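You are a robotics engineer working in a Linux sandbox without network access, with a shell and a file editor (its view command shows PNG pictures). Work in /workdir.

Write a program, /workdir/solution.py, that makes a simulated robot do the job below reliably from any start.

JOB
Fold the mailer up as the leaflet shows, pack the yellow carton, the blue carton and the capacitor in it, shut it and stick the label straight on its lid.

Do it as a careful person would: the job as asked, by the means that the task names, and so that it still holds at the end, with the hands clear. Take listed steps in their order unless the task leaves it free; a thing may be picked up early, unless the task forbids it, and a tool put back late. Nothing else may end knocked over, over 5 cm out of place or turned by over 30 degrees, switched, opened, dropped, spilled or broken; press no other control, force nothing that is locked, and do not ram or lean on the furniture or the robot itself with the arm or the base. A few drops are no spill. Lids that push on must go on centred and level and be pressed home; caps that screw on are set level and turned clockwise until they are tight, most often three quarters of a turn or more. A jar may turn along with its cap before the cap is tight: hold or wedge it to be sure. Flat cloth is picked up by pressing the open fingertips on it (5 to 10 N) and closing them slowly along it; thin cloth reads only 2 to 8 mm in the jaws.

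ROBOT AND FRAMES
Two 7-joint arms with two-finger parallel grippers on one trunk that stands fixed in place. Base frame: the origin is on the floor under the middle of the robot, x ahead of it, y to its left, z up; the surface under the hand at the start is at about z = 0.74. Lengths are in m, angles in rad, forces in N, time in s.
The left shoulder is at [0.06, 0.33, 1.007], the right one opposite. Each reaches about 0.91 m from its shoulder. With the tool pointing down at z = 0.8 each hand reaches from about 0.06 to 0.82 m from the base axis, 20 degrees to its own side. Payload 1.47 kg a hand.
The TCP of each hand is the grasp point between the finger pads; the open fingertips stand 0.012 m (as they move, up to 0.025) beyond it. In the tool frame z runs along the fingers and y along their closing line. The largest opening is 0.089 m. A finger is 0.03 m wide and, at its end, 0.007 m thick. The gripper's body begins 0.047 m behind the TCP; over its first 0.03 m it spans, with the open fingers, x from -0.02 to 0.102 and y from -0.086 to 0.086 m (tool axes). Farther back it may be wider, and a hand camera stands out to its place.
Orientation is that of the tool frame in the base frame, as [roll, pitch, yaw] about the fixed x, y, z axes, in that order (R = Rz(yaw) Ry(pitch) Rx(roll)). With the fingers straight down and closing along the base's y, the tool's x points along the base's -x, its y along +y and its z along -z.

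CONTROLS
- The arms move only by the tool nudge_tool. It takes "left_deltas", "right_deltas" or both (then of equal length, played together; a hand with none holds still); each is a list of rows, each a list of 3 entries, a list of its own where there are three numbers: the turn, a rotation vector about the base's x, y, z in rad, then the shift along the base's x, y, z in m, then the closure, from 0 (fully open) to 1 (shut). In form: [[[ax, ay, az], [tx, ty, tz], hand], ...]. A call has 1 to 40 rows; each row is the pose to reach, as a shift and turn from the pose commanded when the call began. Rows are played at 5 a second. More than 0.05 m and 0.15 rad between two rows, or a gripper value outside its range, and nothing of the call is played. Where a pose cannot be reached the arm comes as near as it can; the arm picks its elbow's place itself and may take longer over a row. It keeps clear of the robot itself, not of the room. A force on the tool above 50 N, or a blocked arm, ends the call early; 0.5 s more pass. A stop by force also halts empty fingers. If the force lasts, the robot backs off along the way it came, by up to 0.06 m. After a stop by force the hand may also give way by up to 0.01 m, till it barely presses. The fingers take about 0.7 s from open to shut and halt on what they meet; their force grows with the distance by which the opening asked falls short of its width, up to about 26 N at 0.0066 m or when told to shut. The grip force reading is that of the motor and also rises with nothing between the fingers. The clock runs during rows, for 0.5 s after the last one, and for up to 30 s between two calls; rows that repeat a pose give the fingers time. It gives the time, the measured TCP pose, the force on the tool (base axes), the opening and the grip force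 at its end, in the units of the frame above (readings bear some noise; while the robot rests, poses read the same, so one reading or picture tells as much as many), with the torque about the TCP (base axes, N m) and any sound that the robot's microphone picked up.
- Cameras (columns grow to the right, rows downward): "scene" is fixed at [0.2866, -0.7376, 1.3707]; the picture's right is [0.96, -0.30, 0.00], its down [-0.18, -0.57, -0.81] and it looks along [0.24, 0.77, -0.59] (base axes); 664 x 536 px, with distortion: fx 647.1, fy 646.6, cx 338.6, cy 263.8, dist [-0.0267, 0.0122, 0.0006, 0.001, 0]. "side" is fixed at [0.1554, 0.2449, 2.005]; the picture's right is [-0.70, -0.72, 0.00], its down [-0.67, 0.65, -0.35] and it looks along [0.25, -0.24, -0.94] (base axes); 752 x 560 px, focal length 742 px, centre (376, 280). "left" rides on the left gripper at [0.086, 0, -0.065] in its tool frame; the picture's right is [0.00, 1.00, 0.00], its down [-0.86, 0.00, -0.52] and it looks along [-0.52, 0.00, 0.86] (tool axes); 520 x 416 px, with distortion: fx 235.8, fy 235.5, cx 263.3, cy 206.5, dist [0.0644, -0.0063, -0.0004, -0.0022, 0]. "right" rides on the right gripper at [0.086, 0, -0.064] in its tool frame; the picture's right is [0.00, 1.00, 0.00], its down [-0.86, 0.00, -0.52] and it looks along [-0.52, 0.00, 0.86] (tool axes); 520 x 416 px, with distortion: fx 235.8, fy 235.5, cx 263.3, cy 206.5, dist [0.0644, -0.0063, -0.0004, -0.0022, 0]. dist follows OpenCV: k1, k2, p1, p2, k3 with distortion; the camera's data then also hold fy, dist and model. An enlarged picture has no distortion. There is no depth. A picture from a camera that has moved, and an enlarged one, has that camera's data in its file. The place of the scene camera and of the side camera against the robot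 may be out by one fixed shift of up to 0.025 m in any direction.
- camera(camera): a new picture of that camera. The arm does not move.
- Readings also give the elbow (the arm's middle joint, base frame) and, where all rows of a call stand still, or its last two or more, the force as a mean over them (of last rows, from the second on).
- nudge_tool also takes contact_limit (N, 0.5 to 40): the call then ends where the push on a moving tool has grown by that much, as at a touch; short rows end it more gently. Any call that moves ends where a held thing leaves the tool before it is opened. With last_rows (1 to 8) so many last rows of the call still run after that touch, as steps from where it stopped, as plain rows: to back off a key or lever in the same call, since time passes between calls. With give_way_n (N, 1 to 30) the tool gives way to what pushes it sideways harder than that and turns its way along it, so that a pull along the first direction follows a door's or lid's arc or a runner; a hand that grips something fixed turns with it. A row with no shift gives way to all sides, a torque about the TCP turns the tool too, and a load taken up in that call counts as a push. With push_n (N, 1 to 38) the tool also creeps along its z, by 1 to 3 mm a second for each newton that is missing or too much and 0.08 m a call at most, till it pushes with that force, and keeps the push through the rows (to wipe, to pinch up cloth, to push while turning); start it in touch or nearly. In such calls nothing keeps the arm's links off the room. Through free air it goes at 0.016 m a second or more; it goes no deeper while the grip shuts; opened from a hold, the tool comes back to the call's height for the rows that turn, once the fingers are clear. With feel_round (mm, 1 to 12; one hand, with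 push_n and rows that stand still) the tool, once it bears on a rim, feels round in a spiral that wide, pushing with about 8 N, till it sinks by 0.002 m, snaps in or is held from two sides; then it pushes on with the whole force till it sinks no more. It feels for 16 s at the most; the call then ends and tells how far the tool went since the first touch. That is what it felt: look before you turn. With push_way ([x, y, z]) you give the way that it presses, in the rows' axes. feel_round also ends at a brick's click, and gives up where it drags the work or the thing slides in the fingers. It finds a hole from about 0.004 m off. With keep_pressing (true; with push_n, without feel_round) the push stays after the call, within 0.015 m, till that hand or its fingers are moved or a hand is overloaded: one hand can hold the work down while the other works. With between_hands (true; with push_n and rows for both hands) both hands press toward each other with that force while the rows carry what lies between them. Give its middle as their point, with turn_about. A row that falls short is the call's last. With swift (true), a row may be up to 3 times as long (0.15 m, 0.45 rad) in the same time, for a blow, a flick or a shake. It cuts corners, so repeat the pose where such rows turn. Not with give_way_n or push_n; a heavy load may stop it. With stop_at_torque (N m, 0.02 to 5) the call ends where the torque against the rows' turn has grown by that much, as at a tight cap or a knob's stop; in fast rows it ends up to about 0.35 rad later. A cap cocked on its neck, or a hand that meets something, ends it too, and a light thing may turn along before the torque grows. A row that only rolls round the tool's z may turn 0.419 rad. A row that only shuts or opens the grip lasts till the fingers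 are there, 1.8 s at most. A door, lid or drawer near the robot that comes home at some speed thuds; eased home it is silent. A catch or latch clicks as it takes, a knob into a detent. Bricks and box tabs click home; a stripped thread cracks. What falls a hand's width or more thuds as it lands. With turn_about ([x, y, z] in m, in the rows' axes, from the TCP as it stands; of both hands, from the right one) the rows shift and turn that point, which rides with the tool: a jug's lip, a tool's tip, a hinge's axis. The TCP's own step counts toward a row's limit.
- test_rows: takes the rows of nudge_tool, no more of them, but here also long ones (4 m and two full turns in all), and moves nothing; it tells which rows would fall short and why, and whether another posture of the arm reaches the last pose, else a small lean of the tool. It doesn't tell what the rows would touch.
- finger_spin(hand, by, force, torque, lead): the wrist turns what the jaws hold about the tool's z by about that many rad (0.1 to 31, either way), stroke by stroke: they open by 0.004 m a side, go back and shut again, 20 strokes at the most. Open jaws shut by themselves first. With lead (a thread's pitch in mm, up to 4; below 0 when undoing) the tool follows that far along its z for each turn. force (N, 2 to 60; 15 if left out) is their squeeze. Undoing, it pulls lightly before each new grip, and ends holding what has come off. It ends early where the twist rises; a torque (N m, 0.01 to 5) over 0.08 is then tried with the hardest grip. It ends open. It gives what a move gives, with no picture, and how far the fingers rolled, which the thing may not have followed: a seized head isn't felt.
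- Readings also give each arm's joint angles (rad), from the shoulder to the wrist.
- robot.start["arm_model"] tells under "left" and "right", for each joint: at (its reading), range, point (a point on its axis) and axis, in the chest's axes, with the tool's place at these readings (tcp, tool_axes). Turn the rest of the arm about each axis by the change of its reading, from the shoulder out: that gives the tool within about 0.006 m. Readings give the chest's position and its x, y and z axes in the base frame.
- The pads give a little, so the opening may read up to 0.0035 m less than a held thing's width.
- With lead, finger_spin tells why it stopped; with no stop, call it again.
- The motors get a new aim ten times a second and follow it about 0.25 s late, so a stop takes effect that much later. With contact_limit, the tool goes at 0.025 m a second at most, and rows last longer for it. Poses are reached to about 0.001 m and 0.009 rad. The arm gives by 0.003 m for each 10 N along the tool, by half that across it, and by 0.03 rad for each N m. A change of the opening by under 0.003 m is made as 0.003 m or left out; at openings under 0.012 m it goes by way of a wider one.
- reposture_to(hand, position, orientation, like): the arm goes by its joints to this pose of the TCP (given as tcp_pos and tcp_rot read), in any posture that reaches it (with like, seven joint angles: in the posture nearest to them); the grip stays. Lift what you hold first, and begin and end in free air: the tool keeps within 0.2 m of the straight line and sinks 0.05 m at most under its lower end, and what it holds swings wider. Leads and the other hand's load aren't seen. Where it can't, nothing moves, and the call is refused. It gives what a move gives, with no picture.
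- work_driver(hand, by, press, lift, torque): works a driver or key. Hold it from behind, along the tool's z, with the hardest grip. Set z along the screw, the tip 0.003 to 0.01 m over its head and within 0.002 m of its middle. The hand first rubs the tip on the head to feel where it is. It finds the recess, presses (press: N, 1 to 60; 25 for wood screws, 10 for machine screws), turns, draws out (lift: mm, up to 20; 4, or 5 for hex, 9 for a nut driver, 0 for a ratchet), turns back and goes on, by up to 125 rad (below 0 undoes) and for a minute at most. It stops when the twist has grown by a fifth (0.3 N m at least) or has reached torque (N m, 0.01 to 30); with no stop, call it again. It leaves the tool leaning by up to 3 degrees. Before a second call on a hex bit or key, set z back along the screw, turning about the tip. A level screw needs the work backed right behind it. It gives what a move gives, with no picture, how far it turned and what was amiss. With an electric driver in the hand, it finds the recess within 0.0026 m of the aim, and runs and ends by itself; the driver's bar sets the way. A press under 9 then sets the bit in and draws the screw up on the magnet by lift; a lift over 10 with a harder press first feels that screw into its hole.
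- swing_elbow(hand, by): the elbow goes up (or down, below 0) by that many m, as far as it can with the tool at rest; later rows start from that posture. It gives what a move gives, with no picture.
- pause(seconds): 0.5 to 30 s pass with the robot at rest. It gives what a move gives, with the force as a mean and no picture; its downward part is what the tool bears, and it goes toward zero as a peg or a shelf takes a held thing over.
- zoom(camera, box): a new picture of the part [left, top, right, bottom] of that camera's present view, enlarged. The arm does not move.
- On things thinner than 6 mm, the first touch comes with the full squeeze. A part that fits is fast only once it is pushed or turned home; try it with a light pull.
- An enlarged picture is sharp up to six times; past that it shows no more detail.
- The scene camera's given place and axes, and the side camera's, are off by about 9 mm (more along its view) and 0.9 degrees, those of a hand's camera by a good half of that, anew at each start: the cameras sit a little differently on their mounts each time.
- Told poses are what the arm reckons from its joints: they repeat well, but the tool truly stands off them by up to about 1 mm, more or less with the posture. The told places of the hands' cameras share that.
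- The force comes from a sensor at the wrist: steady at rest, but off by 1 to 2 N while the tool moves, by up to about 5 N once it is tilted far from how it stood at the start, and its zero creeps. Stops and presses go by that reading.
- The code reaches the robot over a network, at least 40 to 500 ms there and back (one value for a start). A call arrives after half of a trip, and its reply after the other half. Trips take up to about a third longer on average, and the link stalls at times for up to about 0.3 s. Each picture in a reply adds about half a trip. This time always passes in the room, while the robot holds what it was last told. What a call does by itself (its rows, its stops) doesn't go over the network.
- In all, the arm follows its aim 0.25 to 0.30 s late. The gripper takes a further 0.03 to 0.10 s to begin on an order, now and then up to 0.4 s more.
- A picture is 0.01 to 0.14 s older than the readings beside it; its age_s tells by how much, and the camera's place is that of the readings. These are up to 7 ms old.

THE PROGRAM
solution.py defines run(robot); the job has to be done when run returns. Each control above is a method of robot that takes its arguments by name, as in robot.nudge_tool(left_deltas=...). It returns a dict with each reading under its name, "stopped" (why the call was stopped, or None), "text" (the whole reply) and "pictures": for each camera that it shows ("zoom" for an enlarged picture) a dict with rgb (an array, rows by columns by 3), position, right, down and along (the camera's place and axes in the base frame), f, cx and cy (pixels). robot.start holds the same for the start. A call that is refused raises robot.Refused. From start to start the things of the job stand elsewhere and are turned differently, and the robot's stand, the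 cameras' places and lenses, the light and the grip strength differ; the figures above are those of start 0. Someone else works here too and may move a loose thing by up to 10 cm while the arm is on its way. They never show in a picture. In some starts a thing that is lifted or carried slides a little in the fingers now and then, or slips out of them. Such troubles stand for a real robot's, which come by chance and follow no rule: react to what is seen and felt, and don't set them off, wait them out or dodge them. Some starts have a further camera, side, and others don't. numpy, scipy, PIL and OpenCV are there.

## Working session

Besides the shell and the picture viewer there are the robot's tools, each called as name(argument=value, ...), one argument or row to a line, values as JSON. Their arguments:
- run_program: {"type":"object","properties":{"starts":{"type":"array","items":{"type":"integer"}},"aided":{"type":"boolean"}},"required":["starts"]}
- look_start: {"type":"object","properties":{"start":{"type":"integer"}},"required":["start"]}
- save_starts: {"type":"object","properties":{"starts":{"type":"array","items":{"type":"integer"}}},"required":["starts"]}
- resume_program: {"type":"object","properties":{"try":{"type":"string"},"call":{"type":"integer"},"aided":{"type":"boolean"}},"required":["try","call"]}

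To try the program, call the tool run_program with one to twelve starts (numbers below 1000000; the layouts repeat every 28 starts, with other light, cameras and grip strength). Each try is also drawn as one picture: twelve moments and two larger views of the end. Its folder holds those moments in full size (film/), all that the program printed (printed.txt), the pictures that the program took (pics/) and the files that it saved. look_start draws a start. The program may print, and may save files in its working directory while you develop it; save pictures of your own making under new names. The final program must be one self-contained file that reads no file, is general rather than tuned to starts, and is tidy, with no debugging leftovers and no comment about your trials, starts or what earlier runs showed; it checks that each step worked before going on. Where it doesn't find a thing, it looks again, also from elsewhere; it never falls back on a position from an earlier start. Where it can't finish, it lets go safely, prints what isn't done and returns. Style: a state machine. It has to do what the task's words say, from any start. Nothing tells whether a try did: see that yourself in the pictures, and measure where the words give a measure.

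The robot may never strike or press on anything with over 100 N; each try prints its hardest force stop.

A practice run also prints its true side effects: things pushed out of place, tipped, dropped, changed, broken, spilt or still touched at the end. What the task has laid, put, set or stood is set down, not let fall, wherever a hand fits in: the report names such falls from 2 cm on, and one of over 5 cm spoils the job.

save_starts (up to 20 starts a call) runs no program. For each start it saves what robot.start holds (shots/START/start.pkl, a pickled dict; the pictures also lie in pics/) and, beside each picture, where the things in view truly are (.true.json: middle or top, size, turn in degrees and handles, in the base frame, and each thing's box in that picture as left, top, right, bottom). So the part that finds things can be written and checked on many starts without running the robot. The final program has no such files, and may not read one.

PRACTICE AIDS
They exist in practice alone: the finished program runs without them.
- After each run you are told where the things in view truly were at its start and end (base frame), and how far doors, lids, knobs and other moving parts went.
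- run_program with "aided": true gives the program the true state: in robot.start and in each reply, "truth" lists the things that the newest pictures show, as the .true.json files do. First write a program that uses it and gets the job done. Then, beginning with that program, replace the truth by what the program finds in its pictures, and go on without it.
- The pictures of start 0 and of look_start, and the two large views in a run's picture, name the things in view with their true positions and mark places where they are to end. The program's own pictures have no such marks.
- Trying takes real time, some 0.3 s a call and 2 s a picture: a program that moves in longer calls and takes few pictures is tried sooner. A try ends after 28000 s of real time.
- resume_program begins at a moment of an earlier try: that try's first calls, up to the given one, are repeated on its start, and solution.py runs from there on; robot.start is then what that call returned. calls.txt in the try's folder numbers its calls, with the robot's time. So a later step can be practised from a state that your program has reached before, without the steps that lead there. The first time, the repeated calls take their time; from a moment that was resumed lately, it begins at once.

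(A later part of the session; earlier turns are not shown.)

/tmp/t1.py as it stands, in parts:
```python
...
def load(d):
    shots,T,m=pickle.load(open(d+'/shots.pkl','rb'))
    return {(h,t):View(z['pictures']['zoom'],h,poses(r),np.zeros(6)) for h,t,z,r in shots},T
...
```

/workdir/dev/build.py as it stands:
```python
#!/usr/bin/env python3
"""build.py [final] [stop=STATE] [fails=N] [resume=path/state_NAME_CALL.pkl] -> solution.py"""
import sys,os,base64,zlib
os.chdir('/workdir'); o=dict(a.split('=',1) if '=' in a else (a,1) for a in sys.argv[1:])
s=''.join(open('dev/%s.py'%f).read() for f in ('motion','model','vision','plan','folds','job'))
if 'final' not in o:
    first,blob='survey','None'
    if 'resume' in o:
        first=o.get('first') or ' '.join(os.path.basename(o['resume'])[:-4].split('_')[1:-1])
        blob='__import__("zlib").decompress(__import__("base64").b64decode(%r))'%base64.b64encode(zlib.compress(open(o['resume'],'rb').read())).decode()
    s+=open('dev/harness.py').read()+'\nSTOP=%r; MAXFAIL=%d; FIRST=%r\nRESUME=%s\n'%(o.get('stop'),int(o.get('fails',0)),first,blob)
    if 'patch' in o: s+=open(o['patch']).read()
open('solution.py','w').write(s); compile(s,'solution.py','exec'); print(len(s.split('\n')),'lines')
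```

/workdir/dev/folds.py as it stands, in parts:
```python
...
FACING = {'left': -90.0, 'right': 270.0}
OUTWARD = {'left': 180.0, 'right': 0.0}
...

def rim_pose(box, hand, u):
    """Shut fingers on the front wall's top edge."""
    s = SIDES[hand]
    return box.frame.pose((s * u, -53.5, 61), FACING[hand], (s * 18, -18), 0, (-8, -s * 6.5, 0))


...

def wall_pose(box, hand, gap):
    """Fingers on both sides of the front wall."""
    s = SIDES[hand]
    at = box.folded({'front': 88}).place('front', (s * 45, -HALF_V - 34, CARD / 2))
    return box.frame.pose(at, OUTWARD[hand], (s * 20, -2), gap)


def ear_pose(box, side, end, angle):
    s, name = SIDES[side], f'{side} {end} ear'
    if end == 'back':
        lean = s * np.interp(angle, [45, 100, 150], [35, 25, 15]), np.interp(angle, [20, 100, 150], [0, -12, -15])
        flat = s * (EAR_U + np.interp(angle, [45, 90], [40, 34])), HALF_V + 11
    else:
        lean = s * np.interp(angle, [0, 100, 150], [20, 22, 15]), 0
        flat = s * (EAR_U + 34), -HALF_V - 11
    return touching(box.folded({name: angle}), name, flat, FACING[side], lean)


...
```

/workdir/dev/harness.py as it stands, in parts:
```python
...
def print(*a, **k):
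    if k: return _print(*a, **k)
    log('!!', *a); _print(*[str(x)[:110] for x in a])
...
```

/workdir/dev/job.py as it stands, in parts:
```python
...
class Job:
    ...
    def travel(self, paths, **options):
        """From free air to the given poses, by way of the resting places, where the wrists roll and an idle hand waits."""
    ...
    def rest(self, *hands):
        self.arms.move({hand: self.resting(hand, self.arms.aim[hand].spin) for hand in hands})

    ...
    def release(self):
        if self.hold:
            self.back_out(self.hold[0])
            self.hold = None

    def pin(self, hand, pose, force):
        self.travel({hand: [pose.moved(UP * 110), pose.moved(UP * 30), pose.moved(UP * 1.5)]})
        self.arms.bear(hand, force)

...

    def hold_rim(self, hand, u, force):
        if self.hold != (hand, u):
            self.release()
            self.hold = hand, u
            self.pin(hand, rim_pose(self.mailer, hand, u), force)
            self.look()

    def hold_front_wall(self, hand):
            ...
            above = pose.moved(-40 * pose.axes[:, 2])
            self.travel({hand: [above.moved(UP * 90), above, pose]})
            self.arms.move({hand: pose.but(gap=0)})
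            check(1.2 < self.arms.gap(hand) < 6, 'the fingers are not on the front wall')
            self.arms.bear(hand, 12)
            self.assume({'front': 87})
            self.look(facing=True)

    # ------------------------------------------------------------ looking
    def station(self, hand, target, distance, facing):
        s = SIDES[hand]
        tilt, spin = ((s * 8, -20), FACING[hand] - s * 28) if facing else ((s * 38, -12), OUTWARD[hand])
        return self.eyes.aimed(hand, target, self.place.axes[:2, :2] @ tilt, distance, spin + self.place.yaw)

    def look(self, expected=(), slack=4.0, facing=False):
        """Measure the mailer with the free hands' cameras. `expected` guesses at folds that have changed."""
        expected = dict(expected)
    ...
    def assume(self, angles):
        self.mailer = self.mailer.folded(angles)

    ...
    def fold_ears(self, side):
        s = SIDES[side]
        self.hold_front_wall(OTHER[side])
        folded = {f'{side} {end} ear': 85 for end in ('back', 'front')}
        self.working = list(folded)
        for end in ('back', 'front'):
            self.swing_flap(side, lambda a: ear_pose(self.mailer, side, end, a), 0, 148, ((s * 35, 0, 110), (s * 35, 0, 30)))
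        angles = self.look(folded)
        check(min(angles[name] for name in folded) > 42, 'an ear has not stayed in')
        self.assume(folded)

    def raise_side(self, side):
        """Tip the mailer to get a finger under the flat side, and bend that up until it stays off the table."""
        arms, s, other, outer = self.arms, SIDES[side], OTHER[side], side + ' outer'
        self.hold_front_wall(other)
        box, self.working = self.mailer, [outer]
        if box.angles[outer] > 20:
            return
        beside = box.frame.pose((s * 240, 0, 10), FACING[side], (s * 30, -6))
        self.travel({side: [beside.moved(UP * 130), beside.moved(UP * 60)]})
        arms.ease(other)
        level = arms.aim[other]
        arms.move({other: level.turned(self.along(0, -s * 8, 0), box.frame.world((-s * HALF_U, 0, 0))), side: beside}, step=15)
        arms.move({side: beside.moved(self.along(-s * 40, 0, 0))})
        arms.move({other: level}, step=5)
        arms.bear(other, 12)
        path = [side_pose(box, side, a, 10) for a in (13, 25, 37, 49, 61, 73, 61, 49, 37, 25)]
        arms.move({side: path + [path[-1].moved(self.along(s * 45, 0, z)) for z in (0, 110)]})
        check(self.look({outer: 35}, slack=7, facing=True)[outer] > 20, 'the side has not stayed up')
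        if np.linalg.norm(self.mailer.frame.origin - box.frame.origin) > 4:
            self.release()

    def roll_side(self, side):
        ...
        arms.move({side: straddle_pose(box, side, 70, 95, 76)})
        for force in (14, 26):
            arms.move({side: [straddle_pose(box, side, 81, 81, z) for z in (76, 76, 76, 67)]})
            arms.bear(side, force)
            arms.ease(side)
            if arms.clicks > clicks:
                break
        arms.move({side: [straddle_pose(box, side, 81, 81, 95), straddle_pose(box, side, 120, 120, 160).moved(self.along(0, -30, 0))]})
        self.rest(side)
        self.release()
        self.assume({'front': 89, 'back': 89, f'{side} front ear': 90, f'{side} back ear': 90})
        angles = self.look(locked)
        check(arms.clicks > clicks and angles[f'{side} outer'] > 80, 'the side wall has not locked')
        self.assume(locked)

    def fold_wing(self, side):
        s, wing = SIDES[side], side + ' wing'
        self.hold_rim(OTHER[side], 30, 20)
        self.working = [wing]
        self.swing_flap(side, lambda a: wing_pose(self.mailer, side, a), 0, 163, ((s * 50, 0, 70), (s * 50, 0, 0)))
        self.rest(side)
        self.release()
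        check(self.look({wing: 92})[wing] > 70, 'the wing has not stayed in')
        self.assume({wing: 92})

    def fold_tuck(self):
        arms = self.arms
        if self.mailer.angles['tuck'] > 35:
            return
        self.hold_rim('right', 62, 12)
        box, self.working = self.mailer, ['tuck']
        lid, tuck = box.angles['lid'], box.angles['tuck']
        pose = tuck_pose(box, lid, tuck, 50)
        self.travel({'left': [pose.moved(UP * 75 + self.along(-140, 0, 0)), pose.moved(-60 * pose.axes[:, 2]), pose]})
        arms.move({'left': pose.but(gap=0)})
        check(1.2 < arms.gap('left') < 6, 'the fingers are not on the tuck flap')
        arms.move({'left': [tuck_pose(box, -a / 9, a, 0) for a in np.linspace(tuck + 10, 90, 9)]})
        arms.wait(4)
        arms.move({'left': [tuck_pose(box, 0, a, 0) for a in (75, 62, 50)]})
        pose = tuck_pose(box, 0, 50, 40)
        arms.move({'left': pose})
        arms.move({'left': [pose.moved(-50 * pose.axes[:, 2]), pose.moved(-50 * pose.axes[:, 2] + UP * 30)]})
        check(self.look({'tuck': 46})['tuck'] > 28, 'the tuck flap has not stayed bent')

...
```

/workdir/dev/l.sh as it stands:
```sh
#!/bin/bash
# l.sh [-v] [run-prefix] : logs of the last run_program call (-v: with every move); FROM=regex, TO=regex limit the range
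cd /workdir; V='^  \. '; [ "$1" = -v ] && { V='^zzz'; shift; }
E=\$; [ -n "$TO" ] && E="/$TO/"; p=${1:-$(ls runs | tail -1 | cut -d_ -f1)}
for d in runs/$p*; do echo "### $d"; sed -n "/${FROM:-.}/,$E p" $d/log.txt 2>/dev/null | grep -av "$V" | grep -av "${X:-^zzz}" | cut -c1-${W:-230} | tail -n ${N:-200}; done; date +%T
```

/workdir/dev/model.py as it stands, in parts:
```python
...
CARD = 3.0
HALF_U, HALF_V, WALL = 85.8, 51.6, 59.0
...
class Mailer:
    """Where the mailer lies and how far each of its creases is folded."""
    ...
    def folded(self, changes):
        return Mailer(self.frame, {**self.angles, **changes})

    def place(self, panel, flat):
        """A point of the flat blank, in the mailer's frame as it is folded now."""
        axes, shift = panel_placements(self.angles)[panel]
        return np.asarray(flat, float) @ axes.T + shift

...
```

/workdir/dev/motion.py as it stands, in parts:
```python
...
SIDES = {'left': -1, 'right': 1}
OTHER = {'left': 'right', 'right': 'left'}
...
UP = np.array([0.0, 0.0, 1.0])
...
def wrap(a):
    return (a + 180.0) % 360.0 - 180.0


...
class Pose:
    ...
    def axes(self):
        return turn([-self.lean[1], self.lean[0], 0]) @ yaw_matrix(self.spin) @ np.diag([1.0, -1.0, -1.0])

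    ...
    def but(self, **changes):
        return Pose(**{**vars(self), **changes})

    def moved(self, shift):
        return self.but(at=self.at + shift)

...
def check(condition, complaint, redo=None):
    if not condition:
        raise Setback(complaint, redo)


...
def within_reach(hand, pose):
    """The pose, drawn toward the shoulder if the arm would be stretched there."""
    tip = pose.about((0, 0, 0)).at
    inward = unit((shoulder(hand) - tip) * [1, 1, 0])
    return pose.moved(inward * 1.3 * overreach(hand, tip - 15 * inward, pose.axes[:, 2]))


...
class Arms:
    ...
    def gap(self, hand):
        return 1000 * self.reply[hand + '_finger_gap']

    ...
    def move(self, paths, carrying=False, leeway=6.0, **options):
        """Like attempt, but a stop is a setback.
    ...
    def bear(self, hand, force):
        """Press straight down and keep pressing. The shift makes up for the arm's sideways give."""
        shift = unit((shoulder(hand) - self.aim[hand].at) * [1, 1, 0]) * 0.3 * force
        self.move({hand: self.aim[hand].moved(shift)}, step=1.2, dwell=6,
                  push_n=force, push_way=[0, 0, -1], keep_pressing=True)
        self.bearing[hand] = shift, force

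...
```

```bash
cd /workdir && dev/l.sh -v 059 | cut -c1-200
```

```text
### runs/059_start0
== right wing call 229 t597 real0
  . 230 t604 pin l [-30.6,-54,62.2] [0.4,0.1,-0.2] g0.0 | F=89 Lfe=89 Ltop=94 Lin=85 Lout=90 Lbe=89 Rfe=89 Rtop=89 B=89 
  . 231 t607 bear l [-30.7,-57.7,57.3] [2.8,-0.6,20.1] g0.0 | 
  . 232 t609 view_from l [-30.8,-57.7,57.3] [2.8,-0.7,20.6] g0.0 r [105.7,-24.5,259.4] [0.5,0.1,0.1] g0.0 | 
  look 233 r sup 0.71 err [-1.3,-4.6,-0.2] moved [-1.4,-4.1,0.5]
  . 234 t615 swing_flap l [-30.1,-53.2,57.3] [2.5,-0.4,20.9] g0.0 r [96.1,77.4,99.9] [0.9,-0.2,0] g0.0 | Rout=90 Rin=90 M [1.3,4.6,0.2] 
  . 235 t618 swing_flap l [-30,-53.5,54.9] [0.1,-1.9,18.5] g0.0 r [48.8,31.9,97.4] [3.1,-1.1,0.6] g0.0 | Rw=130 M [-8.5,22,12.2] 
  . 237 t627 swing_flap l [-29.2,-56.8,53.3] [-0.3,-6.7,19.4] g0.0 r [163.6,2.5,193.1] [0.8,-0.1,0.2] g0.0 | M [-8.5,22,12.2] 
  . 238 t630 rest l [-29,-57,52.9] [-0.3,-6.3,18.7] g0.0 r [231.1,-63.8,259.7] [1,-0.4,0.3] g0.0 | M [-8.4,23,12.2] 
  . 239 t632 ease l [-30.6,-49.1,56.4] [-2.4,-0.3,4.5] g0.0 | M [-8.3,25,12.2] 
  . 240 t633 back_out l [-43.1,-63.4,94.6] [0.3,0.2,-0.3] g0.0 | M [-8.2,26,12.2] 
  . 241 t635 rise l [-42.6,-63.4,237.8] [0.3,0.2,-0.3] g0.0 | Rw=76 M [-8.2,26,12.2] 
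  . 242 t637 rest l [-226.3,-98.1,257.9] [-0.3,-0,0.3] g0.0 | M [-8.2,26,12.2] 
  . 243 t642 view_from l [-96.8,-39.9,257.1] [0.2,0.1,-0.9] g0.0 r [104.9,-25.2,258.4] [0.6,-0.8,0] g0.0 | M [-8.2,26,12.2] 
  look 245 lr sup 0.99 err [-0.4,-1,-0.4] Rw=71/76 moved [-13.7,22.6,11.8]
== left wing call 245 t642 real72
  . 246 t650 pin l [-232.5,-74.9,257.8] [-0.4,0.1,0] g0.0 r [29.6,-53.7,62.4] [0.4,-0.6,0.3] g0.0 | 
  . 247 t653 bear r [30.1,-57.7,57.2] [-0.5,-1.7,19.9] g0.0 | 
  . 248 t655 view_from l [-106.7,-19.4,256.9] [0.4,0.3,-0.3] g0.0 r [30.1,-57.7,57.2] [-0.3,-1.6,19.8] g0.0 | 
  look 249 l sup 0.69 err [1.7,-5.5,-0.6] Rw=92/76 moved [2.1,-4.6,-0.2]
  . 250 t662 swing_flap l [-95,77.8,97.2] [0.4,0.1,-0.5] g0.0 r [28.3,-52.9,57.2] [-0.4,-1.4,19.9] g0.0 | M [-1.7,5.5,0.6] 
  . 251 t665 swing_flap l [-46.8,32.5,94.9] [-1.4,-0.4,0] g0.0 r [28.4,-53.2,53.7] [-2,-2.5,17.9] g0.0 | Lw=131 F=87 M [9.6,25.4,-13.4] 
  . 253 t674 swing_flap l [-162.1,3.3,191.4] [0.6,0.4,-0.7] g0.0 r [27.4,-57.2,51.3] [0.4,-7.4,18.7] g0.0 | Rbe=89 M [9.8,24.5,-13.4] 
  . 254 t677 rest l [-234.2,-71.7,258.1] [-0.3,0.1,-0.3] g0.0 r [29.7,-54.8,38.3] [2.1,-5.3,11.3] g0.0 | Rw=58 M [11.9,36.4,-11.4] 
  . 255 t678 ease r [27.8,-48.8,43.5] [1,-0.4,0] g0.0 | Rw=61 M [10.1,56.4,-11.4] 
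  . 256 t680 back_out r [41.1,-62.6,83.8] [0.1,-0.5,-0.1] g0.0 | M [10.1,56.4,-11.4] 
  . 257 t682 rise r [41.4,-62.9,240.3] [0.3,-0.7,0.4] g0.0 | Lw=76 M [10.1,56.4,-11.4] 
  . 258 t684 rest r [220.3,-130.2,259.9] [0.1,-0.6,-0.1] g0.0 | M [10.1,56.4,-11.4] 
  . 259 t688 view_from l [-106.3,-19.6,256.9] [0.2,0.7,-0.5] g0.0 r [94.3,-45.2,259.5] [0.5,-0.7,0.4] g0.0 | M [10.1,56.4,-11.4] 
  look 261 lr sup 0.40 err [-0.1,-19.7,0.4] lid=-9/-1 Lw=41/76 Rw=92/61 moved [17.1,33.9,-11]
  . 262 t692 view_from l [-105.9,-19.8,257] [0.3,0.2,-0.2] g0.0 r [94,-45.4,259.4] [0.6,-0.3,0.2] g0.0 | M [10.1,56.4,-11.4] 
  look 264 lr sup 0.97 err [-0.1,-1.8,0.2] lid=0/-1 tuck=-1/0 Lw=77/76 Rw=83/61 moved [20.6,51.5,-11.2]
  . 265 t698 view_from l [-82.6,31.8,257.2] [0.5,0.4,-0.4] g0.0 r [118.1,6.5,259.9] [0.3,-0.2,0.2] g0.0 | M [10.1,56.4,-11.4] 
  look 267 lr sup 0.98 err [-0,-1,-0.1] lid=1/-1 tuck=-1/0 Lw=77/76 Rw=92/61 moved [0.1,0.8,-0.2]
== tuck call 267 t698 real177
  . 268 t706 pin l [-225.7,-171.5,257.7] [-0.4,0.1,0.3] g0.0 r [62.2,-54,62.5] [0.3,-0.4,0.3] g0.0 | 
  . 269 t708 bear r [62.8,-55,57.4] [-0.8,-0.1,11.9] g0.0 | F=89 
  . 270 t711 view_from l [-97.1,-39.7,257.3] [0.2,0.6,-0.2] g0.0 r [62.8,-54.9,57.5] [0.2,-0.1,12.5] g0.0 | 
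  look 271 l sup 0.96 err [0.8,-1.8,0.3] Lw=92/76 Rw=92/61 moved [0.8,-0.8,0.4]
  . 272 t716 fold_tuck l [-29.2,53.7,181.9] [-0.6,0,-0.3] g49.6 r [61.5,-54.5,57.4] [0.2,-0.3,12.1] g0.0 | M [-0.8,1.8,-0.3] 
  . 273 t717 fold_tuck l [-29,54.1,181.9] [-0.4,0.1,-0.1] g3.2 r [61.6,-54.8,57.3] [0.5,-0.9,12] g0.0 | M [-0.8,1.8,-0.3] 
  . 274 t722 fold_tuck l [-28.6,47.4,162.8] [2.1,-1.6,1.7] g3.2 r [61.8,-54.4,57.1] [-1.6,0.8,11.5] g0.0 | tuck=85 lid=-4 M [-1,2.8,-0.3] 
  . 276 t728 fold_tuck l [-29,36.1,173.5] [-0.3,0.2,-0.3] g2.8 r [62.4,-55.1,56.9] [0.2,-0.6,11.6] g0.0 | tuck=48 lid=2 M [-0.8,1.8,-0.3] 
  . 277 t729 fold_tuck l [-29,36.4,173.9] [0.4,0.3,-0.3] g40.0 r [62.4,-55.1,56.8] [-0,-0.4,11.7] g0.0 | M [-0.8,1.8,-0.3] 
  . 278 t731 fold_tuck l [-29,-1.6,237] [0.2,0.4,-0.6] g40.0 r [62.4,-55.1,56.8] [0,-0.2,11.7] g0.0 | M [-0.8,1.8,-0.3] 
  . 279 t735 view_from l [-97.2,-39.7,256.9] [0.3,0.2,-0.4] g0.0 r [62.4,-55.1,56.8] [-0,-0.5,11.6] g0.0 | M [-0.8,1.8,-0.3] 
  look 280 l sup 0.97 err [0.7,-1.2,0.5] tuck=66/48 Lw=91/76 Rw=92/61 moved [-0.1,0.6,0.2]
== shut call 280 t735 real246
  . 281 t740 shut_lid l [-36.5,71.4,181.7] [-0,0.2,1.5] g88.8 r [62.4,-55.8,56.8] [0.3,-0.2,11.4] g0.0 | tuck=51 
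  . 282 t742 shut_lid l [-36.7,48.5,140.8] [-1.1,-1.1,5.2] g89.6 r [62.4,-55.9,56.8] [0.3,-0.2,11.4] g0.0 | tuck=111 lid=12 
  . 283 t744 shut_lid l [-36.8,23.8,128.6] [-0.1,-0.1,2.6] g31.6 r [62.3,-56,56.7] [0.4,-0.4,11.3] g0.0 | tuck=130 lid=10 
  * 284 t747 shut_lid l [-38.2,0.8,119] [0.9,3,2.4] g30.0 r [62.4,-58,56.8] [1.8,-4.1,11.6] g0.0 | tuck=136 lid=25 Rtop=95 Rin=84 M [-2.4,-1,1.5] stopped in row 6 (left hand): the force on the tool ch
!! shut: the lid has jammed
  * 285 t749 back_out l [-38,-15.3,159.9] [-0.1,0.2,-0.6] g29.2 r [63.2,-57.3,35.2] [0.7,-0.1,0.3] g0.0 | tuck=124 lid=6 M [-3.9,23,1.5] stopped in row 3 (left hand): the held thing left the tool
  . 286 t752 bear r [65,-60.2,6.1] [2.6,-1.1,6.9] g0.0 | M [-3.9,23,1.5] 
  . 287 t753 rise l [-38.4,-15.8,240] [0.1,0.1,0] g27.6 r [65,-60.2,6.1] [4.5,-1.6,12.4] g0.0 | tuck=76 M [-5.3,30.8,0.5] 
  . 288 t756 rest l [-229.4,-169.4,259.7] [-0.3,-0.2,0.1] g0.0 r [65,-60.2,6.1] [4.6,-1.9,12.5] g0.0 | M [-5.3,30.8,0.5] 
  . 289 t757 ease r [62.7,-56.9,8.2] [0.8,-0.4,0.3] g0.0 | M [-5.3,30.8,0.5] 
  . 290 t758 back_out r [76.9,-71.4,48.3] [0.8,-0.5,0.3] g0.0 | M [-5.3,30.8,0.5] 
  . 291 t760 rise r [76.6,-71,239.9] [0.2,-0.6,0.2] g0.0 | M [-5.3,30.8,0.5] 
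  . 292 t763 rest r [229.8,-141.6,260.3] [0.4,-0.2,-0.1] g0.0 | M [-5.3,30.8,0.5] 
== right wing call 292 t763 real294
  . 293 t767 view_from l [-98.6,-39.2,259.2] [0.6,0.3,-0.2] g0.0 r [104.2,-26.6,259.3] [0.5,-0.4,0.1] g0.0 | M [-5.3,30.8,0.5] 
  look 295 lr sup 0.91 err [0.8,-1.3,0.2] lid=9/7 tuck=74/76 Lw=91/75 Rw=93/61 moved [-4.7,29.5,0.7]
  . 296 t775 pin l [-30.3,-53.9,63] [0.5,-0,-0.1] g0.0 r [232.6,-173.5,259.2] [0.3,-0.2,-0.1] g0.0 | 
  . 297 t778 bear l [-30,-53,57.2] [-1.1,-1.5,19.5] g0.0 | 
  . 298 t780 view_from l [-30,-53,57.2] [-0.8,-1.3,19.5] g0.0 r [103.7,-27.5,258.9] [0.4,-0.6,0.3] g0.0 | 
  look 299 r sup 0.88 err [0.6,-1.5,0.1] Lw=91/75 Rw=93/61 moved [-0.2,-0.2,-0.1]
  . 300 t789 swing_flap l [-29.7,-52.8,57.2] [-0.7,-1.3,19.1] g0.0 r [97.8,74.8,100.8] [0.4,-0.5,0.4] g0.0 | F=91 
  . 301 t792 swing_flap l [-31,-52,54.3] [-1.7,-1,19.3] g0.0 r [49.2,29,95.6] [2.7,-0.9,0.6] g0.0 | Rw=108 F=87 tuck=95 M [-15.2,29,17.9] 
  . 303 t801 swing_flap l [-29.1,-55.7,52.9] [-0.7,-6,19.5] g0.0 r [164.5,0.6,191] [-0,-0.6,0.1] g0.0 | tuck=76 M [-14.7,29.2,18.9] 
  . 304 t804 rest l [-28.9,-55.2,52.8] [0,-4.5,18.6] g0.0 r [233.7,-172.8,259.9] [0.5,-0.7,0.3] g0.0 | M [-14,29.8,17.9] 
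  . 305 t805 ease l [-29.7,-52.9,54.8] [-0.9,-0.6,4.2] g0.0 | M [-13.8,30.7,17.9] 
  . 306 t807 back_out l [-43.2,-67.8,91.8] [0.4,0.3,-0.4] g0.0 | F=89 M [-14.4,32.9,17.9] 
  . 307 t808 rise l [-43.4,-67.2,237.1] [0.3,0.1,-0.6] g0.0 | Rw=76 M [-14.4,32.9,17.9] 
  . 308 t811 rest l [-225.9,-196.4,257] [-0.2,-0,0.1] g0.0 | M [-14.4,32.9,17.9] 
  . 309 t816 view_from l [-98.9,-38.6,256] [0.4,0,-0.1] g0.0 r [104.3,-27.2,259.2] [0.5,-0.2,0] g0.0 | M [-14.4,32.9,17.9] 
  look 311 lr sup 0.95 err [0.2,-1.4,0.4] Lw=91/75 Rw=115/76 moved [-23.2,25.6,18.3]
== left wing call 311 t816 real382
  . 312 t824 pin l [-262.8,-146.8,257.3] [-0.4,0.3,0.3] g0.0 r [30.1,-53.6,61.9] [0.4,-0.4,-0.2] g0.0 | 
  . 313 t826 bear r [30.8,-56.3,57.6] [0.2,-1.6,19.5] g0.0 | 
  . 314 t829 view_from l [-111.1,-4.3,256.5] [0.6,-0.1,-0.1] g0.0 r [30.8,-56.3,57.6] [-0.2,-1.7,19.7] g0.0 | 
  look 315 l sup 0.87 err [1.3,-3.2,0.3] Lw=91/75 Rw=92/76 moved [0.9,-2.8,-0.1]
  . 316 t837 swing_flap l [-95.6,72.1,99.4] [0.7,-0.1,-0.3] g0.0 r [29.9,-53.4,57.6] [0.4,-1.5,20.1] g0.0 | M [-1.3,3.2,-0.3] 
  . 317 t840 swing_flap l [-47.4,26.9,91.9] [0.3,0.1,-0.3] g0.0 r [31.3,-56.3,28.3] [0.1,-0.6,-0.3] g0.0 | M [18.4,44.3,-20.3] 
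  . 319 t849 swing_flap l [-163.1,-0.3,186.7] [0.7,0.5,-0.4] g0.0 r [31.1,-56.5,26.9] [0.2,-0.6,-0.2] g0.0 | M [18.4,44.3,-20.3] 
  . 320 t851 rest l [-263.9,-144.8,256.9] [-0.6,-0.1,0.3] g0.0 r [31.1,-56.4,26.9] [0.2,-0.4,0.1] g0.0 | M [18.4,44.3,-20.3] 
  . 321 t853 ease r [29.8,-50.9,40] [0.3,-0.3,0.3] g0.0 | M [18.4,44.3,-20.3] 
  . 322 t854 back_out r [43.5,-64.8,81] [0,-0.4,-0.2] g0.0 | M [18.4,44.3,-20.3] 
  . 323 t856 rise r [43.3,-64.5,240.1] [0.1,-0.3,0] g0.0 | M [18.4,44.3,-20.3] 
  . 324 t858 rest r [179.8,-264.9,259.9] [0.1,-0.8,0.2] g0.0 | M [18.4,44.3,-20.3] 
  . 325 t864 view_from l [-110.3,-4.4,256.2] [0,0.1,-0.3] g0.0 r [85.4,-58.5,259.1] [-0.2,-0.8,0] g0.0 | M [18.4,44.3,-20.3] 
  look 327 lr sup 0.93 err [0.6,-1.2,-0.5] Lw=76/76 Rw=92/75 moved [32.8,33.8,-20.8]
== tuck call 327 t864 real455
== shut call 327 t864 real455
  . 328 t872 pin l [-213.6,-271.3,256.8] [-0.5,-0.3,0.4] g0.0 r [61.9,-54,62.1] [0.2,-0.2,0.3] g0.0 | 
  . 329 t875 bear r [62.7,-55.4,57.6] [0.8,-0.4,11.7] g0.0 | 
  . 330 t878 view_from l [-96.2,-42.9,256.1] [0.2,0.3,-0.2] g0.0 r [62.6,-55.4,57.5] [1,-0.2,12] g0.0 | 
  look 331 l sup 0.98 err [1.6,-1.5,-0.4] Lw=92/76 Rw=92/75 moved [1,-0.3,0.1]
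  * 332 t883 shut_lid l [-178.4,55.4,226] [0.2,-0.4,0.3] g88.8 r [61.5,-54.8,57.6] [0.9,-0.1,11.4] g0.0 | M [-1.6,1.5,-0.6] left hand : row 20 (row 20: the arm is stretched; short by 0.035 m and 0.0 r
!! shut: left hand out of reach, approached as far as the arm can: row 20 (row 20: the arm is stretched; short by 0.035 m and 0.0 rad)
== end call 332 t883 real487
14:55:57
```

```bash
cd /workdir
python3 - <<'E'
f=open('dev/folds.py').read()
f=f.replace('''def rim_pose(box, hand, u):
    """Shut fingers on the front wall's top edge."""
    s = SIDES[hand]
    return box.frame.pose((s * u, -53.5, 61), FACING[hand], (s * 18, -18), 0, (-8, -s * 6.5, 0))
''','''def rim_pose(box):
    """The right hand's shut fingers on the front wall's top edge."""
    return box.frame.pose((62, -52.5, 61), FACING['right'], (16, -18), 0, (-8, -6.5, 0))
''')
a=f.index("def wall_pose("); b=f.index("def ear_pose(")
f=f[:a]+'''def wall_pose(box, hand, wall):
    """Open fingers on both sides of the front wall, or of the side wall next to the hand."""
    s = SIDES[hand]
    if wall == 'side':
        return box.frame.pose((s * 82.5, -19, 41), FACING[hand], (0, -21), 34)
    at = box.folded({'front': 88}).place('front', (s * 45, -HALF_V - 34, CARD / 2))
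    return box.frame.pose(at, OUTWARD[hand], (s * 20, -2), 40)


'''+f[b:]
open('dev/folds.py','w').write(f)
s=open('dev/job.py').read()
a=s.index("    def hold_rim(self"); b=s.index("    # ------------------------------------------------------------ looking")
s=s[:a]+'''    def hold_rim(self):
        if self.hold != ('right', 'rim'):
            if self.astray():
                self.hold_wall('right', 'side')
            self.release()
            self.hold = 'right', 'rim'
            self.pin('right', rim_pose(self.mailer), 11)
            self.look()

    def astray(self):
        frame = self.mailer.frame
        return np.linalg.norm(frame.origin - self.place.origin) > 35 or abs(wrap(frame.yaw - self.place.yaw)) > 10

    def hold_wall(self, hand, wall):
        """Grip the front or a side wall, draw the mailer back to its place if it has strayed, and press it down."""
        if self.hold == (hand, wall):
            return
        self.release()
        arms, self.hold = self.arms, (hand, wall)
        pose = wall_pose(self.mailer, hand, wall)
        above = pose.moved(-40 * pose.axes[:, 2])
        self.travel({hand: [within_reach(hand, above.moved(UP * 90)), above, pose]})
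        arms.move({hand: pose.but(gap=0)})
        check(abs(arms.gap(hand) - (10.5 if wall == 'side' else 3.5)) < 2.5, f'the fingers are not on the {wall} wall')
        if self.astray():
            self.mailer = Mailer(self.place, self.mailer.angles)
            arms.move({hand: wall_pose(self.mailer, hand, wall).but(gap=0)}, step=8, swing=3)
        arms.bear(hand, 12)
        self.assume({'front': 88})
        self.look(facing=wall == 'front')

'''+s[b:]
s=s.replace("self.hold_front_wall(OTHER[side])","self.hold_wall(OTHER[side], 'front')").replace("self.hold_front_wall(other)","self.hold_wall(other, 'front')")
s=s.replace("self.hold_rim('right', 62, 12)","self.hold_rim()")
s=s.replace('''        self.hold_rim(OTHER[side], 30, 20)
        self.working = [wing]
''','''        self.hold_wall(OTHER[side], 'side')
        self.working, before = [wing], self.mailer.frame
''')
s=s.replace('''        self.rest(side)
        self.release()
        check(self.look({wing: 92})[wing] > 70, 'the wing has not stayed in')
''','''        check(self.look({wing: 92})[wing] > 65 and abs(wrap(self.mailer.frame.yaw - before.yaw)) < 6, 'the wing has not stayed in')
''')
open('dev/job.py','w').write(s)
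E
python3 dev/build.py resume=runs/058_start0/state_right_wing_229.pkl fails=0
```

```text
1863 lines
```

resume_program(
  try="runs/058_start0",
  call=229,
  aided=true,
)

```text
start 0: the program ran to its end; ended at 769 s after 64 calls; force stops 0; side effects: none; picture: runs/060_start0/film.png
truly, at the start (base frame, m): mailer middle [0.451, -0.114, 0.741], turned -101.0 degrees; yellow carton middle [0.436, 0.207, 0.749], turned 130.0 degrees; mailer inside top [0.455, -0.114, 0.743], turned -101.0 degrees; blue carton middle [0.682, 0.219, 0.748], turned -104.0 degrees; capacitor middle [0.576, 0.058, 0.749], turned -76.0 degrees; label middle [0.56, -0.348, 0.816], turned -121.0 degrees; mailer left inner wall middle [0.485, 0.063, 0.741], turned to -0.0 degrees (shut 90.0, open 0.0); mailer left wall top middle [0.479, 0.032, 0.741], turned to -0.0 degrees (shut 90.0, open 0.0); mailer left front ear middle [0.393, 0.005, 0.741], turned to -0.0 degrees (shut 90.0, open 0.0); mailer left outer wall middle [0.473, 0.0, 0.741], turned to -0.0 degrees (shut 90.0, open 0.0); mailer right outer wall middle [0.429, -0.227, 0.741], turned to -0.0 degrees (shut 90.0, open 0.0); mailer right wall top middle [0.423, -0.259, 0.741], turned to -0.0 degrees (shut 90.0, open 0.0); mailer right front ear middle [0.353, -0.201, 0.741], turned to -0.0 degrees (shut 90.0, open 0.0); mailer right inner wall middle [0.416, -0.291, 0.741], turned to -0.0 degrees (shut 90.0, open 0.0); mailer right back ear middle [0.509, -0.232, 0.741], turned to 0.0 degrees (shut 90.0, open 0.0); mailer left back ear middle [0.549, -0.026, 0.741], turned to 0.0 degrees (shut 90.0, open 0.0)
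truly, at the end (base frame, m): mailer middle [0.461, -0.022, 0.741], turned -94.0 degrees; yellow carton middle [0.462, 0.026, 0.752], turned -5.0 degrees; mailer inside top [0.465, -0.022, 0.743], turned -94.0 degrees; blue carton middle [0.453, -0.065, 0.751], turned 85.0 degrees; capacitor middle [0.459, -0.02, 0.752], turned -4.0 degrees; label middle [0.56, -0.348, 0.816], turned -121.0 degrees; label feeder middle [0.602, -0.374, 0.777], turned -121.0 degrees; mailer right wall top middle [0.454, -0.104, 0.801], turned to 88.2 degrees (shut 90.0, open 0.0); mailer right outer wall middle [0.454, -0.108, 0.771], turned to 89.5 degrees (shut 90.0, open 0.0); mailer right inner wall middle [0.455, -0.101, 0.772], turned to 91.1 degrees (shut 90.0, open 0.0); mailer right lid wing middle [0.456, -0.094, 0.777], turned to 95.8 degrees (shut 90.0, open 0.0); mailer right front ear middle [0.425, -0.102, 0.77], turned to 89.4 degrees (shut 90.0, open 0.0); mailer left wall top middle [0.467, 0.061, 0.8], turned to 92.2 degrees (shut 90.0, open 0.0); mailer left outer wall middle [0.467, 0.064, 0.771], turned to 89.5 degrees (shut 90.0, open 0.0); mailer left lid wing middle [0.467, 0.05, 0.777], turned to 95.2 degrees (shut 90.0, open 0.0); mailer left inner wall middle [0.467, 0.057, 0.772], turned to 87.1 degrees (shut 90.0, open 0.0)
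truly, parts that move: mailer left inner wall turns from 90 (shut) to 0 (open) degrees: -0 at the start, -0 to 87.1 on the way, 87.1 at the end; mailer left wall top turns from 90 (shut) to 0 (open) degrees: -0 at the start, -0 to 94.6 on the way, 92.2 at the end; mailer left front ear turns from 90 (shut) to 0 (open) degrees: -0 at the start, -0 to 89.5 on the way, 89.4 at the end; mailer left outer wall turns from 90 (shut) to 0 (open) degrees: -0 at the start, -0 to 90 on the way, 89.5 at the end; mailer right outer wall turns from 90 (shut) to 0 (open) degrees: -0 at the start, -0 to 89.9 on the way, 89.5 at the end; mailer right wall top turns from 90 (shut) to 0 (open) degrees: -0 at the start, -0 to 89.4 on the way, 88.2 at the end; mailer right front ear turns from 90 (shut) to 0 (open) degrees: -0 at the start, -0 to 89.5 on the way, 89.4 at the end; mailer right inner wall turns from 90 (shut) to 0 (open) degrees: -0 at the start, -0 to 91.7 on the way, 91.1 at the end
label: right hand out of reach, approached as far as the arm can: row 1 (row 1: joint 3, 7 at its end (1 is at
```

```bash
cd /workdir && dev/l.sh -v 060 | cut -c1-180
```

```text
### runs/060_start0
== right wing call 229 t597 real0
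  . 230 t604 hold_wall l [-83.2,-19.1,40.3] [0.1,0,-0.1] g34.4 | Ltop=94 Lfe=89 Lout=90 Lin=85 Lbe=89 F=89 B=89 Rin=90 
  . 231 t605 hold_wall l [-83.1,-18.9,41.2] [0.1,0.2,0.6] g9.6 | 
  . 232 t608 bear l [-83.2,-19.3,41.3] [0.2,3.1,12] g9.6 | 
  . 233 t610 view_from l [-83.3,-19.6,41.3] [0.9,3.6,11.1] g9.6 r [105.1,-24.2,259.6] [0.6,0.1,0.2] g0.0 | 
  look 234 r sup 0.96 err [-0.3,-0.4,0.2] moved [-0.4,0.1,-0.1]
  . 235 t616 swing_flap l [-82.8,-20.4,41.1] [0.4,2.7,11.3] g9.6 r [96.1,79.1,98.9] [0.6,-0.4,0.5] g0.0 | Rtop=89 
  . 236 t620 swing_flap l [-83.2,-20.4,41.2] [-1.1,1.7,11.8] g9.6 r [47.2,34.1,97.1] [1.8,-1.5,-0.2] g0.0 | Rw=164 lid=-4 
  . 238 t628 swing_flap l [-82.9,-20.5,41.2] [-0.8,1.8,11.8] g9.6 r [163.8,4.2,193.9] [0.8,-0.4,0.2] g0.0 | lid=-2 Rw=96 
  . 239 t634 view_from l [-82.8,-20.5,41.1] [-0.3,1.9,11.8] g9.6 r [104.8,-24.1,259.1] [0.6,-0.2,-0.2] g0.0 | M [-0.3,-1.7,-0.2] 
  look 240 r sup 0.93 err [0.3,-0.1,-0.1] Rw=87/96 moved [-0,-1.8,-0.3]
== left wing call 240 t634 real69
  . 241 t636 ease l [-82.6,-17.4,41.4] [-0.2,-0.3,-0.1] g9.6 | M [0.3,2.2,0.1] 
  . 242 t637 back_out l [-82.6,-17.6,42.3] [-0.2,-0,-0.2] g39.6 | M [0.3,2.2,0.1] 
  . 243 t638 back_out l [-82.4,-34,84.1] [-0.1,0.1,0] g39.6 | M [0.3,2.2,0.1] 
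  . 244 t640 rise l [-82.1,-34.2,240.3] [-0.1,0.1,-0.5] g39.6 | M [0.3,2.2,0.1] 
  . 245 t642 rest l [-226.2,-104,260] [-0.3,0.1,0.3] g0.0 | Rout=90 Rfe=89 M [0.3,2.2,0.1] 
  . 246 t649 hold_wall r [82.1,-18.9,40.9] [1.1,-0.9,0.1] g33.6 | M [0.3,2.2,0.1] 
  . 247 t650 hold_wall r [82.2,-18.8,40.2] [1.1,-1,0.1] g9.6 | M [-0.7,2.1,0.1] 
  . 248 t653 bear r [82.5,-18.9,40.3] [-0.8,1.7,11.4] g9.6 | M [-0.7,2.1,0.1] 
  . 249 t657 view_from l [-96.9,-42.1,259.4] [0.5,0.2,-0.3] g0.0 r [82.6,-19.2,40.2] [-0.2,1.4,12.7] g9.6 | M [0.3,2.2,0.1] 
  look 250 l sup 1.00 err [0,-1.6,-0.3] moved [0.4,0.6,-0.2]
  . 251 t664 swing_flap l [-95.8,80.7,97.4] [0.4,0.1,-0.6] g0.0 r [82.3,-19.9,40.2] [0.5,-0,11.2] g9.6 | Rbe=89 
  . 252 t667 swing_flap l [-46.9,36.1,99.1] [-0.4,-0.9,-1.5] g0.0 r [83.3,-20.2,40.1] [0.8,-0.6,11.5] g9.6 | Lw=163 lid=-4 M [0.9,1.8,-0.7] 
  . 254 t676 swing_flap l [-163.6,6.1,196] [0.3,0.4,-1.1] g0.0 r [83,-20.1,40.1] [1.5,-0.6,13.5] g9.6 | lid=-1 Lw=95 M [-0,1.6,0.3] 
  . 255 t682 view_from l [-96.5,-42,259.3] [0.5,0.3,-0.4] g0.0 r [83,-20,40.1] [0.7,-0.3,11] g9.6 | M [-0,1.6,0.3] 
  look 256 l sup 1.00 err [1,-1.7,-0.2] Lw=77/95 moved [0.9,-0,0.1]
== tuck call 256 t682 real157
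  . 257 t684 ease r [81.4,-18.9,41.6] [0.4,-0.3,-1.2] g9.6 | M [-1,1.7,0.2] 
  . 258 t685 back_out r [81.4,-19.2,42.5] [0.1,-0.2,0] g39.6 | M [-1,1.7,0.2] 
  . 259 t686 back_out r [81.7,-35.9,84.2] [0.7,-0.2,0] g39.6 | M [-1,1.7,0.2] 
  . 260 t688 rise r [81.5,-35.1,240] [0.6,-0.6,-0.3] g39.6 | M [-1,1.7,0.2] 
  . 261 t690 rest r [230,-64,260.2] [0.5,-0.3,0.1] g0.0 | M [-1,1.7,0.2] 
  . 262 t694 pin l [-227.4,-104.7,259.9] [-0.4,0.3,0.1] g0.0 r [62.2,-53.2,62.3] [0.4,-0.3,-0.3] g0.0 | M [-1,1.7,0.2] 
  . 263 t697 bear r [62.2,-54.2,57.6] [-0.2,0.4,10.7] g0.0 | M [-1,1.7,0.2] 
  . 264 t699 view_from l [-97.3,-41.9,259.1] [0.5,0.1,-0.5] g0.0 r [62.3,-54.1,57.6] [-0.1,0.3,11] g0.0 | M [-1,1.7,0.2] 
  look 265 l sup 1.00 err [1,-0.9,0.2] moved [0,0.8,0.4]
  . 266 t704 fold_tuck l [-29.3,54.9,184.7] [-0.3,0.2,0.2] g49.6 r [62,-55.1,57.6] [-0.5,0.4,10.8] g0.0 | 
  . 267 t705 fold_tuck l [-29,55.5,185.5] [0.9,0.3,0.7] g3.2 r [62.1,-54.9,57.6] [-0.5,0.8,10.9] g0.0 | 
  . 268 t710 fold_tuck l [-29.1,47.2,163.4] [1.1,-1.1,-0.3] g3.2 r [62.2,-54.9,57.4] [-0.8,0.8,10.9] g0.0 | tuck=88 lid=-6 M [-1.1,1.9,-0.2] 
  . 270 t716 fold_tuck l [-30,36.4,176.6] [-0.5,-0.2,0.2] g2.8 r [62.4,-55.6,57.2] [0.7,-0.3,10.5] g0.0 | tuck=51 lid=-1 M [-1.9,0.8,0.8] 
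  . 271 t718 fold_tuck l [-30,36.9,177] [0.5,0.4,-0.7] g40.0 r [62.4,-55.6,57.2] [0.3,0,10.7] g0.0 | M [-1.9,0.8,0.8] 
  . 272 t720 fold_tuck l [-30.1,-1.3,239.5] [0.2,0.4,-0.5] g40.0 r [62.4,-55.6,57.1] [0.6,-0.3,10.8] g0.0 | M [-1.9,0.8,0.8] 
  . 273 t723 view_from l [-97.1,-41.2,258.7] [0,0.4,-0.2] g0.0 r [62.3,-55.6,57.2] [0.3,-0.3,10.4] g0.0 | M [-1.9,0.8,0.8] 
  look 274 l sup 1.00 err [1.1,-1.2,0.1] tuck=69/50 moved [-0.8,-0.5,0.9]
== shut call 274 t723 real232
  . 275 t728 shut_lid l [-38,75.9,183.2] [0.1,-0.2,0.3] g88.8 r [62.2,-56.1,57.2] [0.5,-0.4,10.4] g0.0 | lid=2 
  . 276 t730 shut_lid l [-37.3,52.2,145.2] [-1,-1.4,5.2] g89.2 r [62.3,-56.2,57.2] [0.5,-0.2,10.3] g0.0 | tuck=107 lid=11 
  . 277 t732 shut_lid l [-37.6,27.2,133.3] [0.4,-0.4,3.2] g30.0 r [62.2,-56.2,57.2] [0.4,-0.3,10.3] g0.0 | tuck=128 lid=8 
  . 278 t738 shut_lid l [-38,-28.3,79.3] [-1.2,2.4,1.3] g30.4 r [62.1,-56.7,56.8] [1.6,-1.7,11.5] g0.0 | tuck=117 lid=66 
  . 279 t741 shut_lid l [-38.1,-61,82.4] [-0.4,2.6,2.2] g88.8 r [62.2,-56.8,56.6] [1.9,-2,10.9] g0.0 | tuck=104 lid=70 M [-1.9,-0.8,1.9] 
  . 280 t742 ease r [61.3,-55.4,58.1] [0.2,-1.8,1.4] g0.0 | M [-1.9,-0.8,1.9] 
  . 281 t743 shut_lid r [82.2,-84.6,78.3] [0.4,-0.8,0.2] g0.0 | M [-2.9,-0.9,1.9] 
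  . 282 t745 back_out r [93.8,-98.2,119.3] [0.3,-0.6,0.1] g0.0 | M [-2.9,-0.9,1.9] 
  . 283 t746 rise r [93.6,-98.6,240.6] [0.5,-0.2,0.4] g0.0 | M [-2.9,-0.9,1.9] 
  . 284 t748 rest r [230,-67.7,260.3] [0.2,-0.9,0] g0.0 | M [-2.9,-0.9,1.9] 
  . 285 t751 shut_lid l [-37.5,-67.2,55.4] [-1.1,2.7,8.9] g90.0 | tuck=88 lid=91 Ltop=92 Lin=87 M [-3.5,-6.9,3.9] 
  . 286 t753 shut_lid l [-37.7,-71.5,170.7] [-0.5,0,0.2] g88.8 | M [-3.5,-6.9,3.9] 
  . 287 t759 view_from l [-97.6,-39.8,258.6] [0.6,0.2,-0.1] g0.0 r [104.9,-25.1,259.3] [0.7,-0.1,0.3] g0.0 | M [-3.5,-6.9,3.9] 
  look 289 lr sup 0.51 err [0.8,0.5,-0.5] lid=163/91 moved [-2.3,-6.6,3.4]
== label call 289 t759 real293
  . 290 t763 view_from l [-231.9,-79.8,260.3] [-0.5,-0.2,0.3] g0.0 r [288.5,79.1,184.7] [0.3,-0.7,0] g88.8 | 
  item 291 labe sup 1.00 err [1.1,-0.5,-0.4]
  * 292 t768 stick_label r [287.5,66.2,168.2] [0.3,-0.4,0.2] g24.4 | right hand : row 19 (row 19: joint 7 at its end (1 is at the shoulder); short by 0.005 m and 0.035 rad)
  * 293 t769 stick_label r [288.3,65.7,167.6] [1,-0.7,0.1] g24.4 | right hand : row 1 (row 1: joint 3, 7 at its end (1 is at the shoulder); short by 0.009 m and 0.07 rad)
!! label: right hand out of reach, approached as far as the arm can: row 1 (row 1: joint 3, 7 at its end (1 is at the shoulder); short by 0.009 m and 0.07 rad)
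== end call 293 t769 real305
15:03:16
```

```bash
cd /workdir
cat dev/kin.py; tail -3 runs/060_start0/calls.txt | cut -c1-600; python3 - <<'E'
import json,glob
for k in range(28):
    T={}
    for f in glob.glob(f'/workdir/shots/{k}/**/*.true.json',recursive=True):
        d=json.load(open(f)); d=d if isinstance(d,list) else d.get('things',d)
        for t in d: T[t['name']]=t
    l=T.get('label'); print(k, l and ([round(1000*x) for x in l['centre'][:2]], l['yaw']), end='; ')
E
```

```text
import numpy as np, pickle
from scipy.spatial.transform import Rotation as Rot
def rv(v):
    v=np.asarray(v,float); a=np.linalg.norm(v)
    if a<1e-12: return np.eye(3)
    k=v/a; K=np.array([[0,-k[2],k[1]],[k[2],0,-k[0]],[-k[1],k[0],0]])
    return np.eye(3)+np.sin(a)*K+(1-np.cos(a))*K@K
def logR(R): return Rot.from_matrix(R).as_rotvec()
class Kin:
    def __init__(s,m,chest=(0,0,1.007)):
        s.q0=np.array(m['at']); s.lim=np.array(m['range']); s.P=np.array(m['point'])+chest
        s.A=np.array(m['axis']); s.A/=np.linalg.norm(s.A,axis=1)[:,None]
        s.tcp=np.array(m['tcp'])+chest; s.R0=Rot.from_matrix(np.array(m['tool_axes']).T).as_matrix()
    def fk(s,q):
        R=np.eye(3); t=np.zeros(3); P=[];A=[]
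        for i in range(7):
            P.append(R@s.P[i]+t); A.append(R@s.A[i])
            Q=rv(s.A[i]*(q[i]-s.q0[i])); t=t+R@(s.P[i]-Q@s.P[i]); R=R@Q
        return R@s.tcp+t,R@s.R0,np.array(P),np.array(A)
    def ik(s,p,R,q,n=60,qn=None):
        q=np.array(q,float)
        for k in range(n):
            pp,RR,P,A=s.fk(q)
            e=np.r_[p-pp,0.3*logR(R@RR.T)]
            if np.linalg.norm(e)<1e-4 and (qn is None or k>15): return q,True
            J=np.vstack([np.cross(A,pp-P).T,0.3*A.T])
            Jp=J.T@np.linalg.inv(J@J.T+1e-4*np.eye(6))
            d=Jp@e
            if qn is not None and k<n-10: d+=0.2*(np.eye(7)-Jp@J)@(qn-q)
            m=np.abs(d).max()
            if m>0.3: d*=0.3/m
            q=np.clip(q+d,s.lim[:,0],s.lim[:,1])
        return q,np.linalg.norm(e)<1e-3
if __name__=='__main__':
    d=pickle.load(open('shots/0/start.pkl','rb'))
    for h in ('left','right'):
        K=Kin(d['arm_model'][h]); p,R,P,A=K.fk(np.zeros(7)); print(h,p.round(4),R.round(2),P.round(4),A.round(2),sep='\n')
291 763.1 s zoom
292 768.0 s nudge_tool
293 769.0 s nudge_tool
0 ([560, -348], -121.0); 1 ([694, -235], -69.0); 2 ([618, -230], -117.0); 3 ([612, -357], -109.0); 4 ([542, -372], -115.0); 5 ([688, -387], -88.0); 6 ([564, -355], -69.0); 7 ([502, -361], -112.0); 8 ([608, -274], -84.0); 9 ([605, -385], -58.0); 10 ([681, -244], -105.0); 11 ([509, -194], -112.0); 12 ([384, -256], -81.0); 13 ([577, -130], -114.0); 14 ([583, -226], -95.0); 15 ([593, -321], -124.0); 16 ([660, -337], -75.0); 17 ([537, -279], -77.0); 18 ([434, -291], -80.0); 19 ([484, -348], -85.0); 20 ([581, -248], -105.0); 21 ([395, -363], -118.0); 22 ([508, -358], -99.0); 23 ([569, -416], -63.0); 24 ([548, -341], -77.0); 25 ([582, -395], -102.0); 26 ([524, -221], -103.0); 27 ([463, -336], -89.0); 
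```

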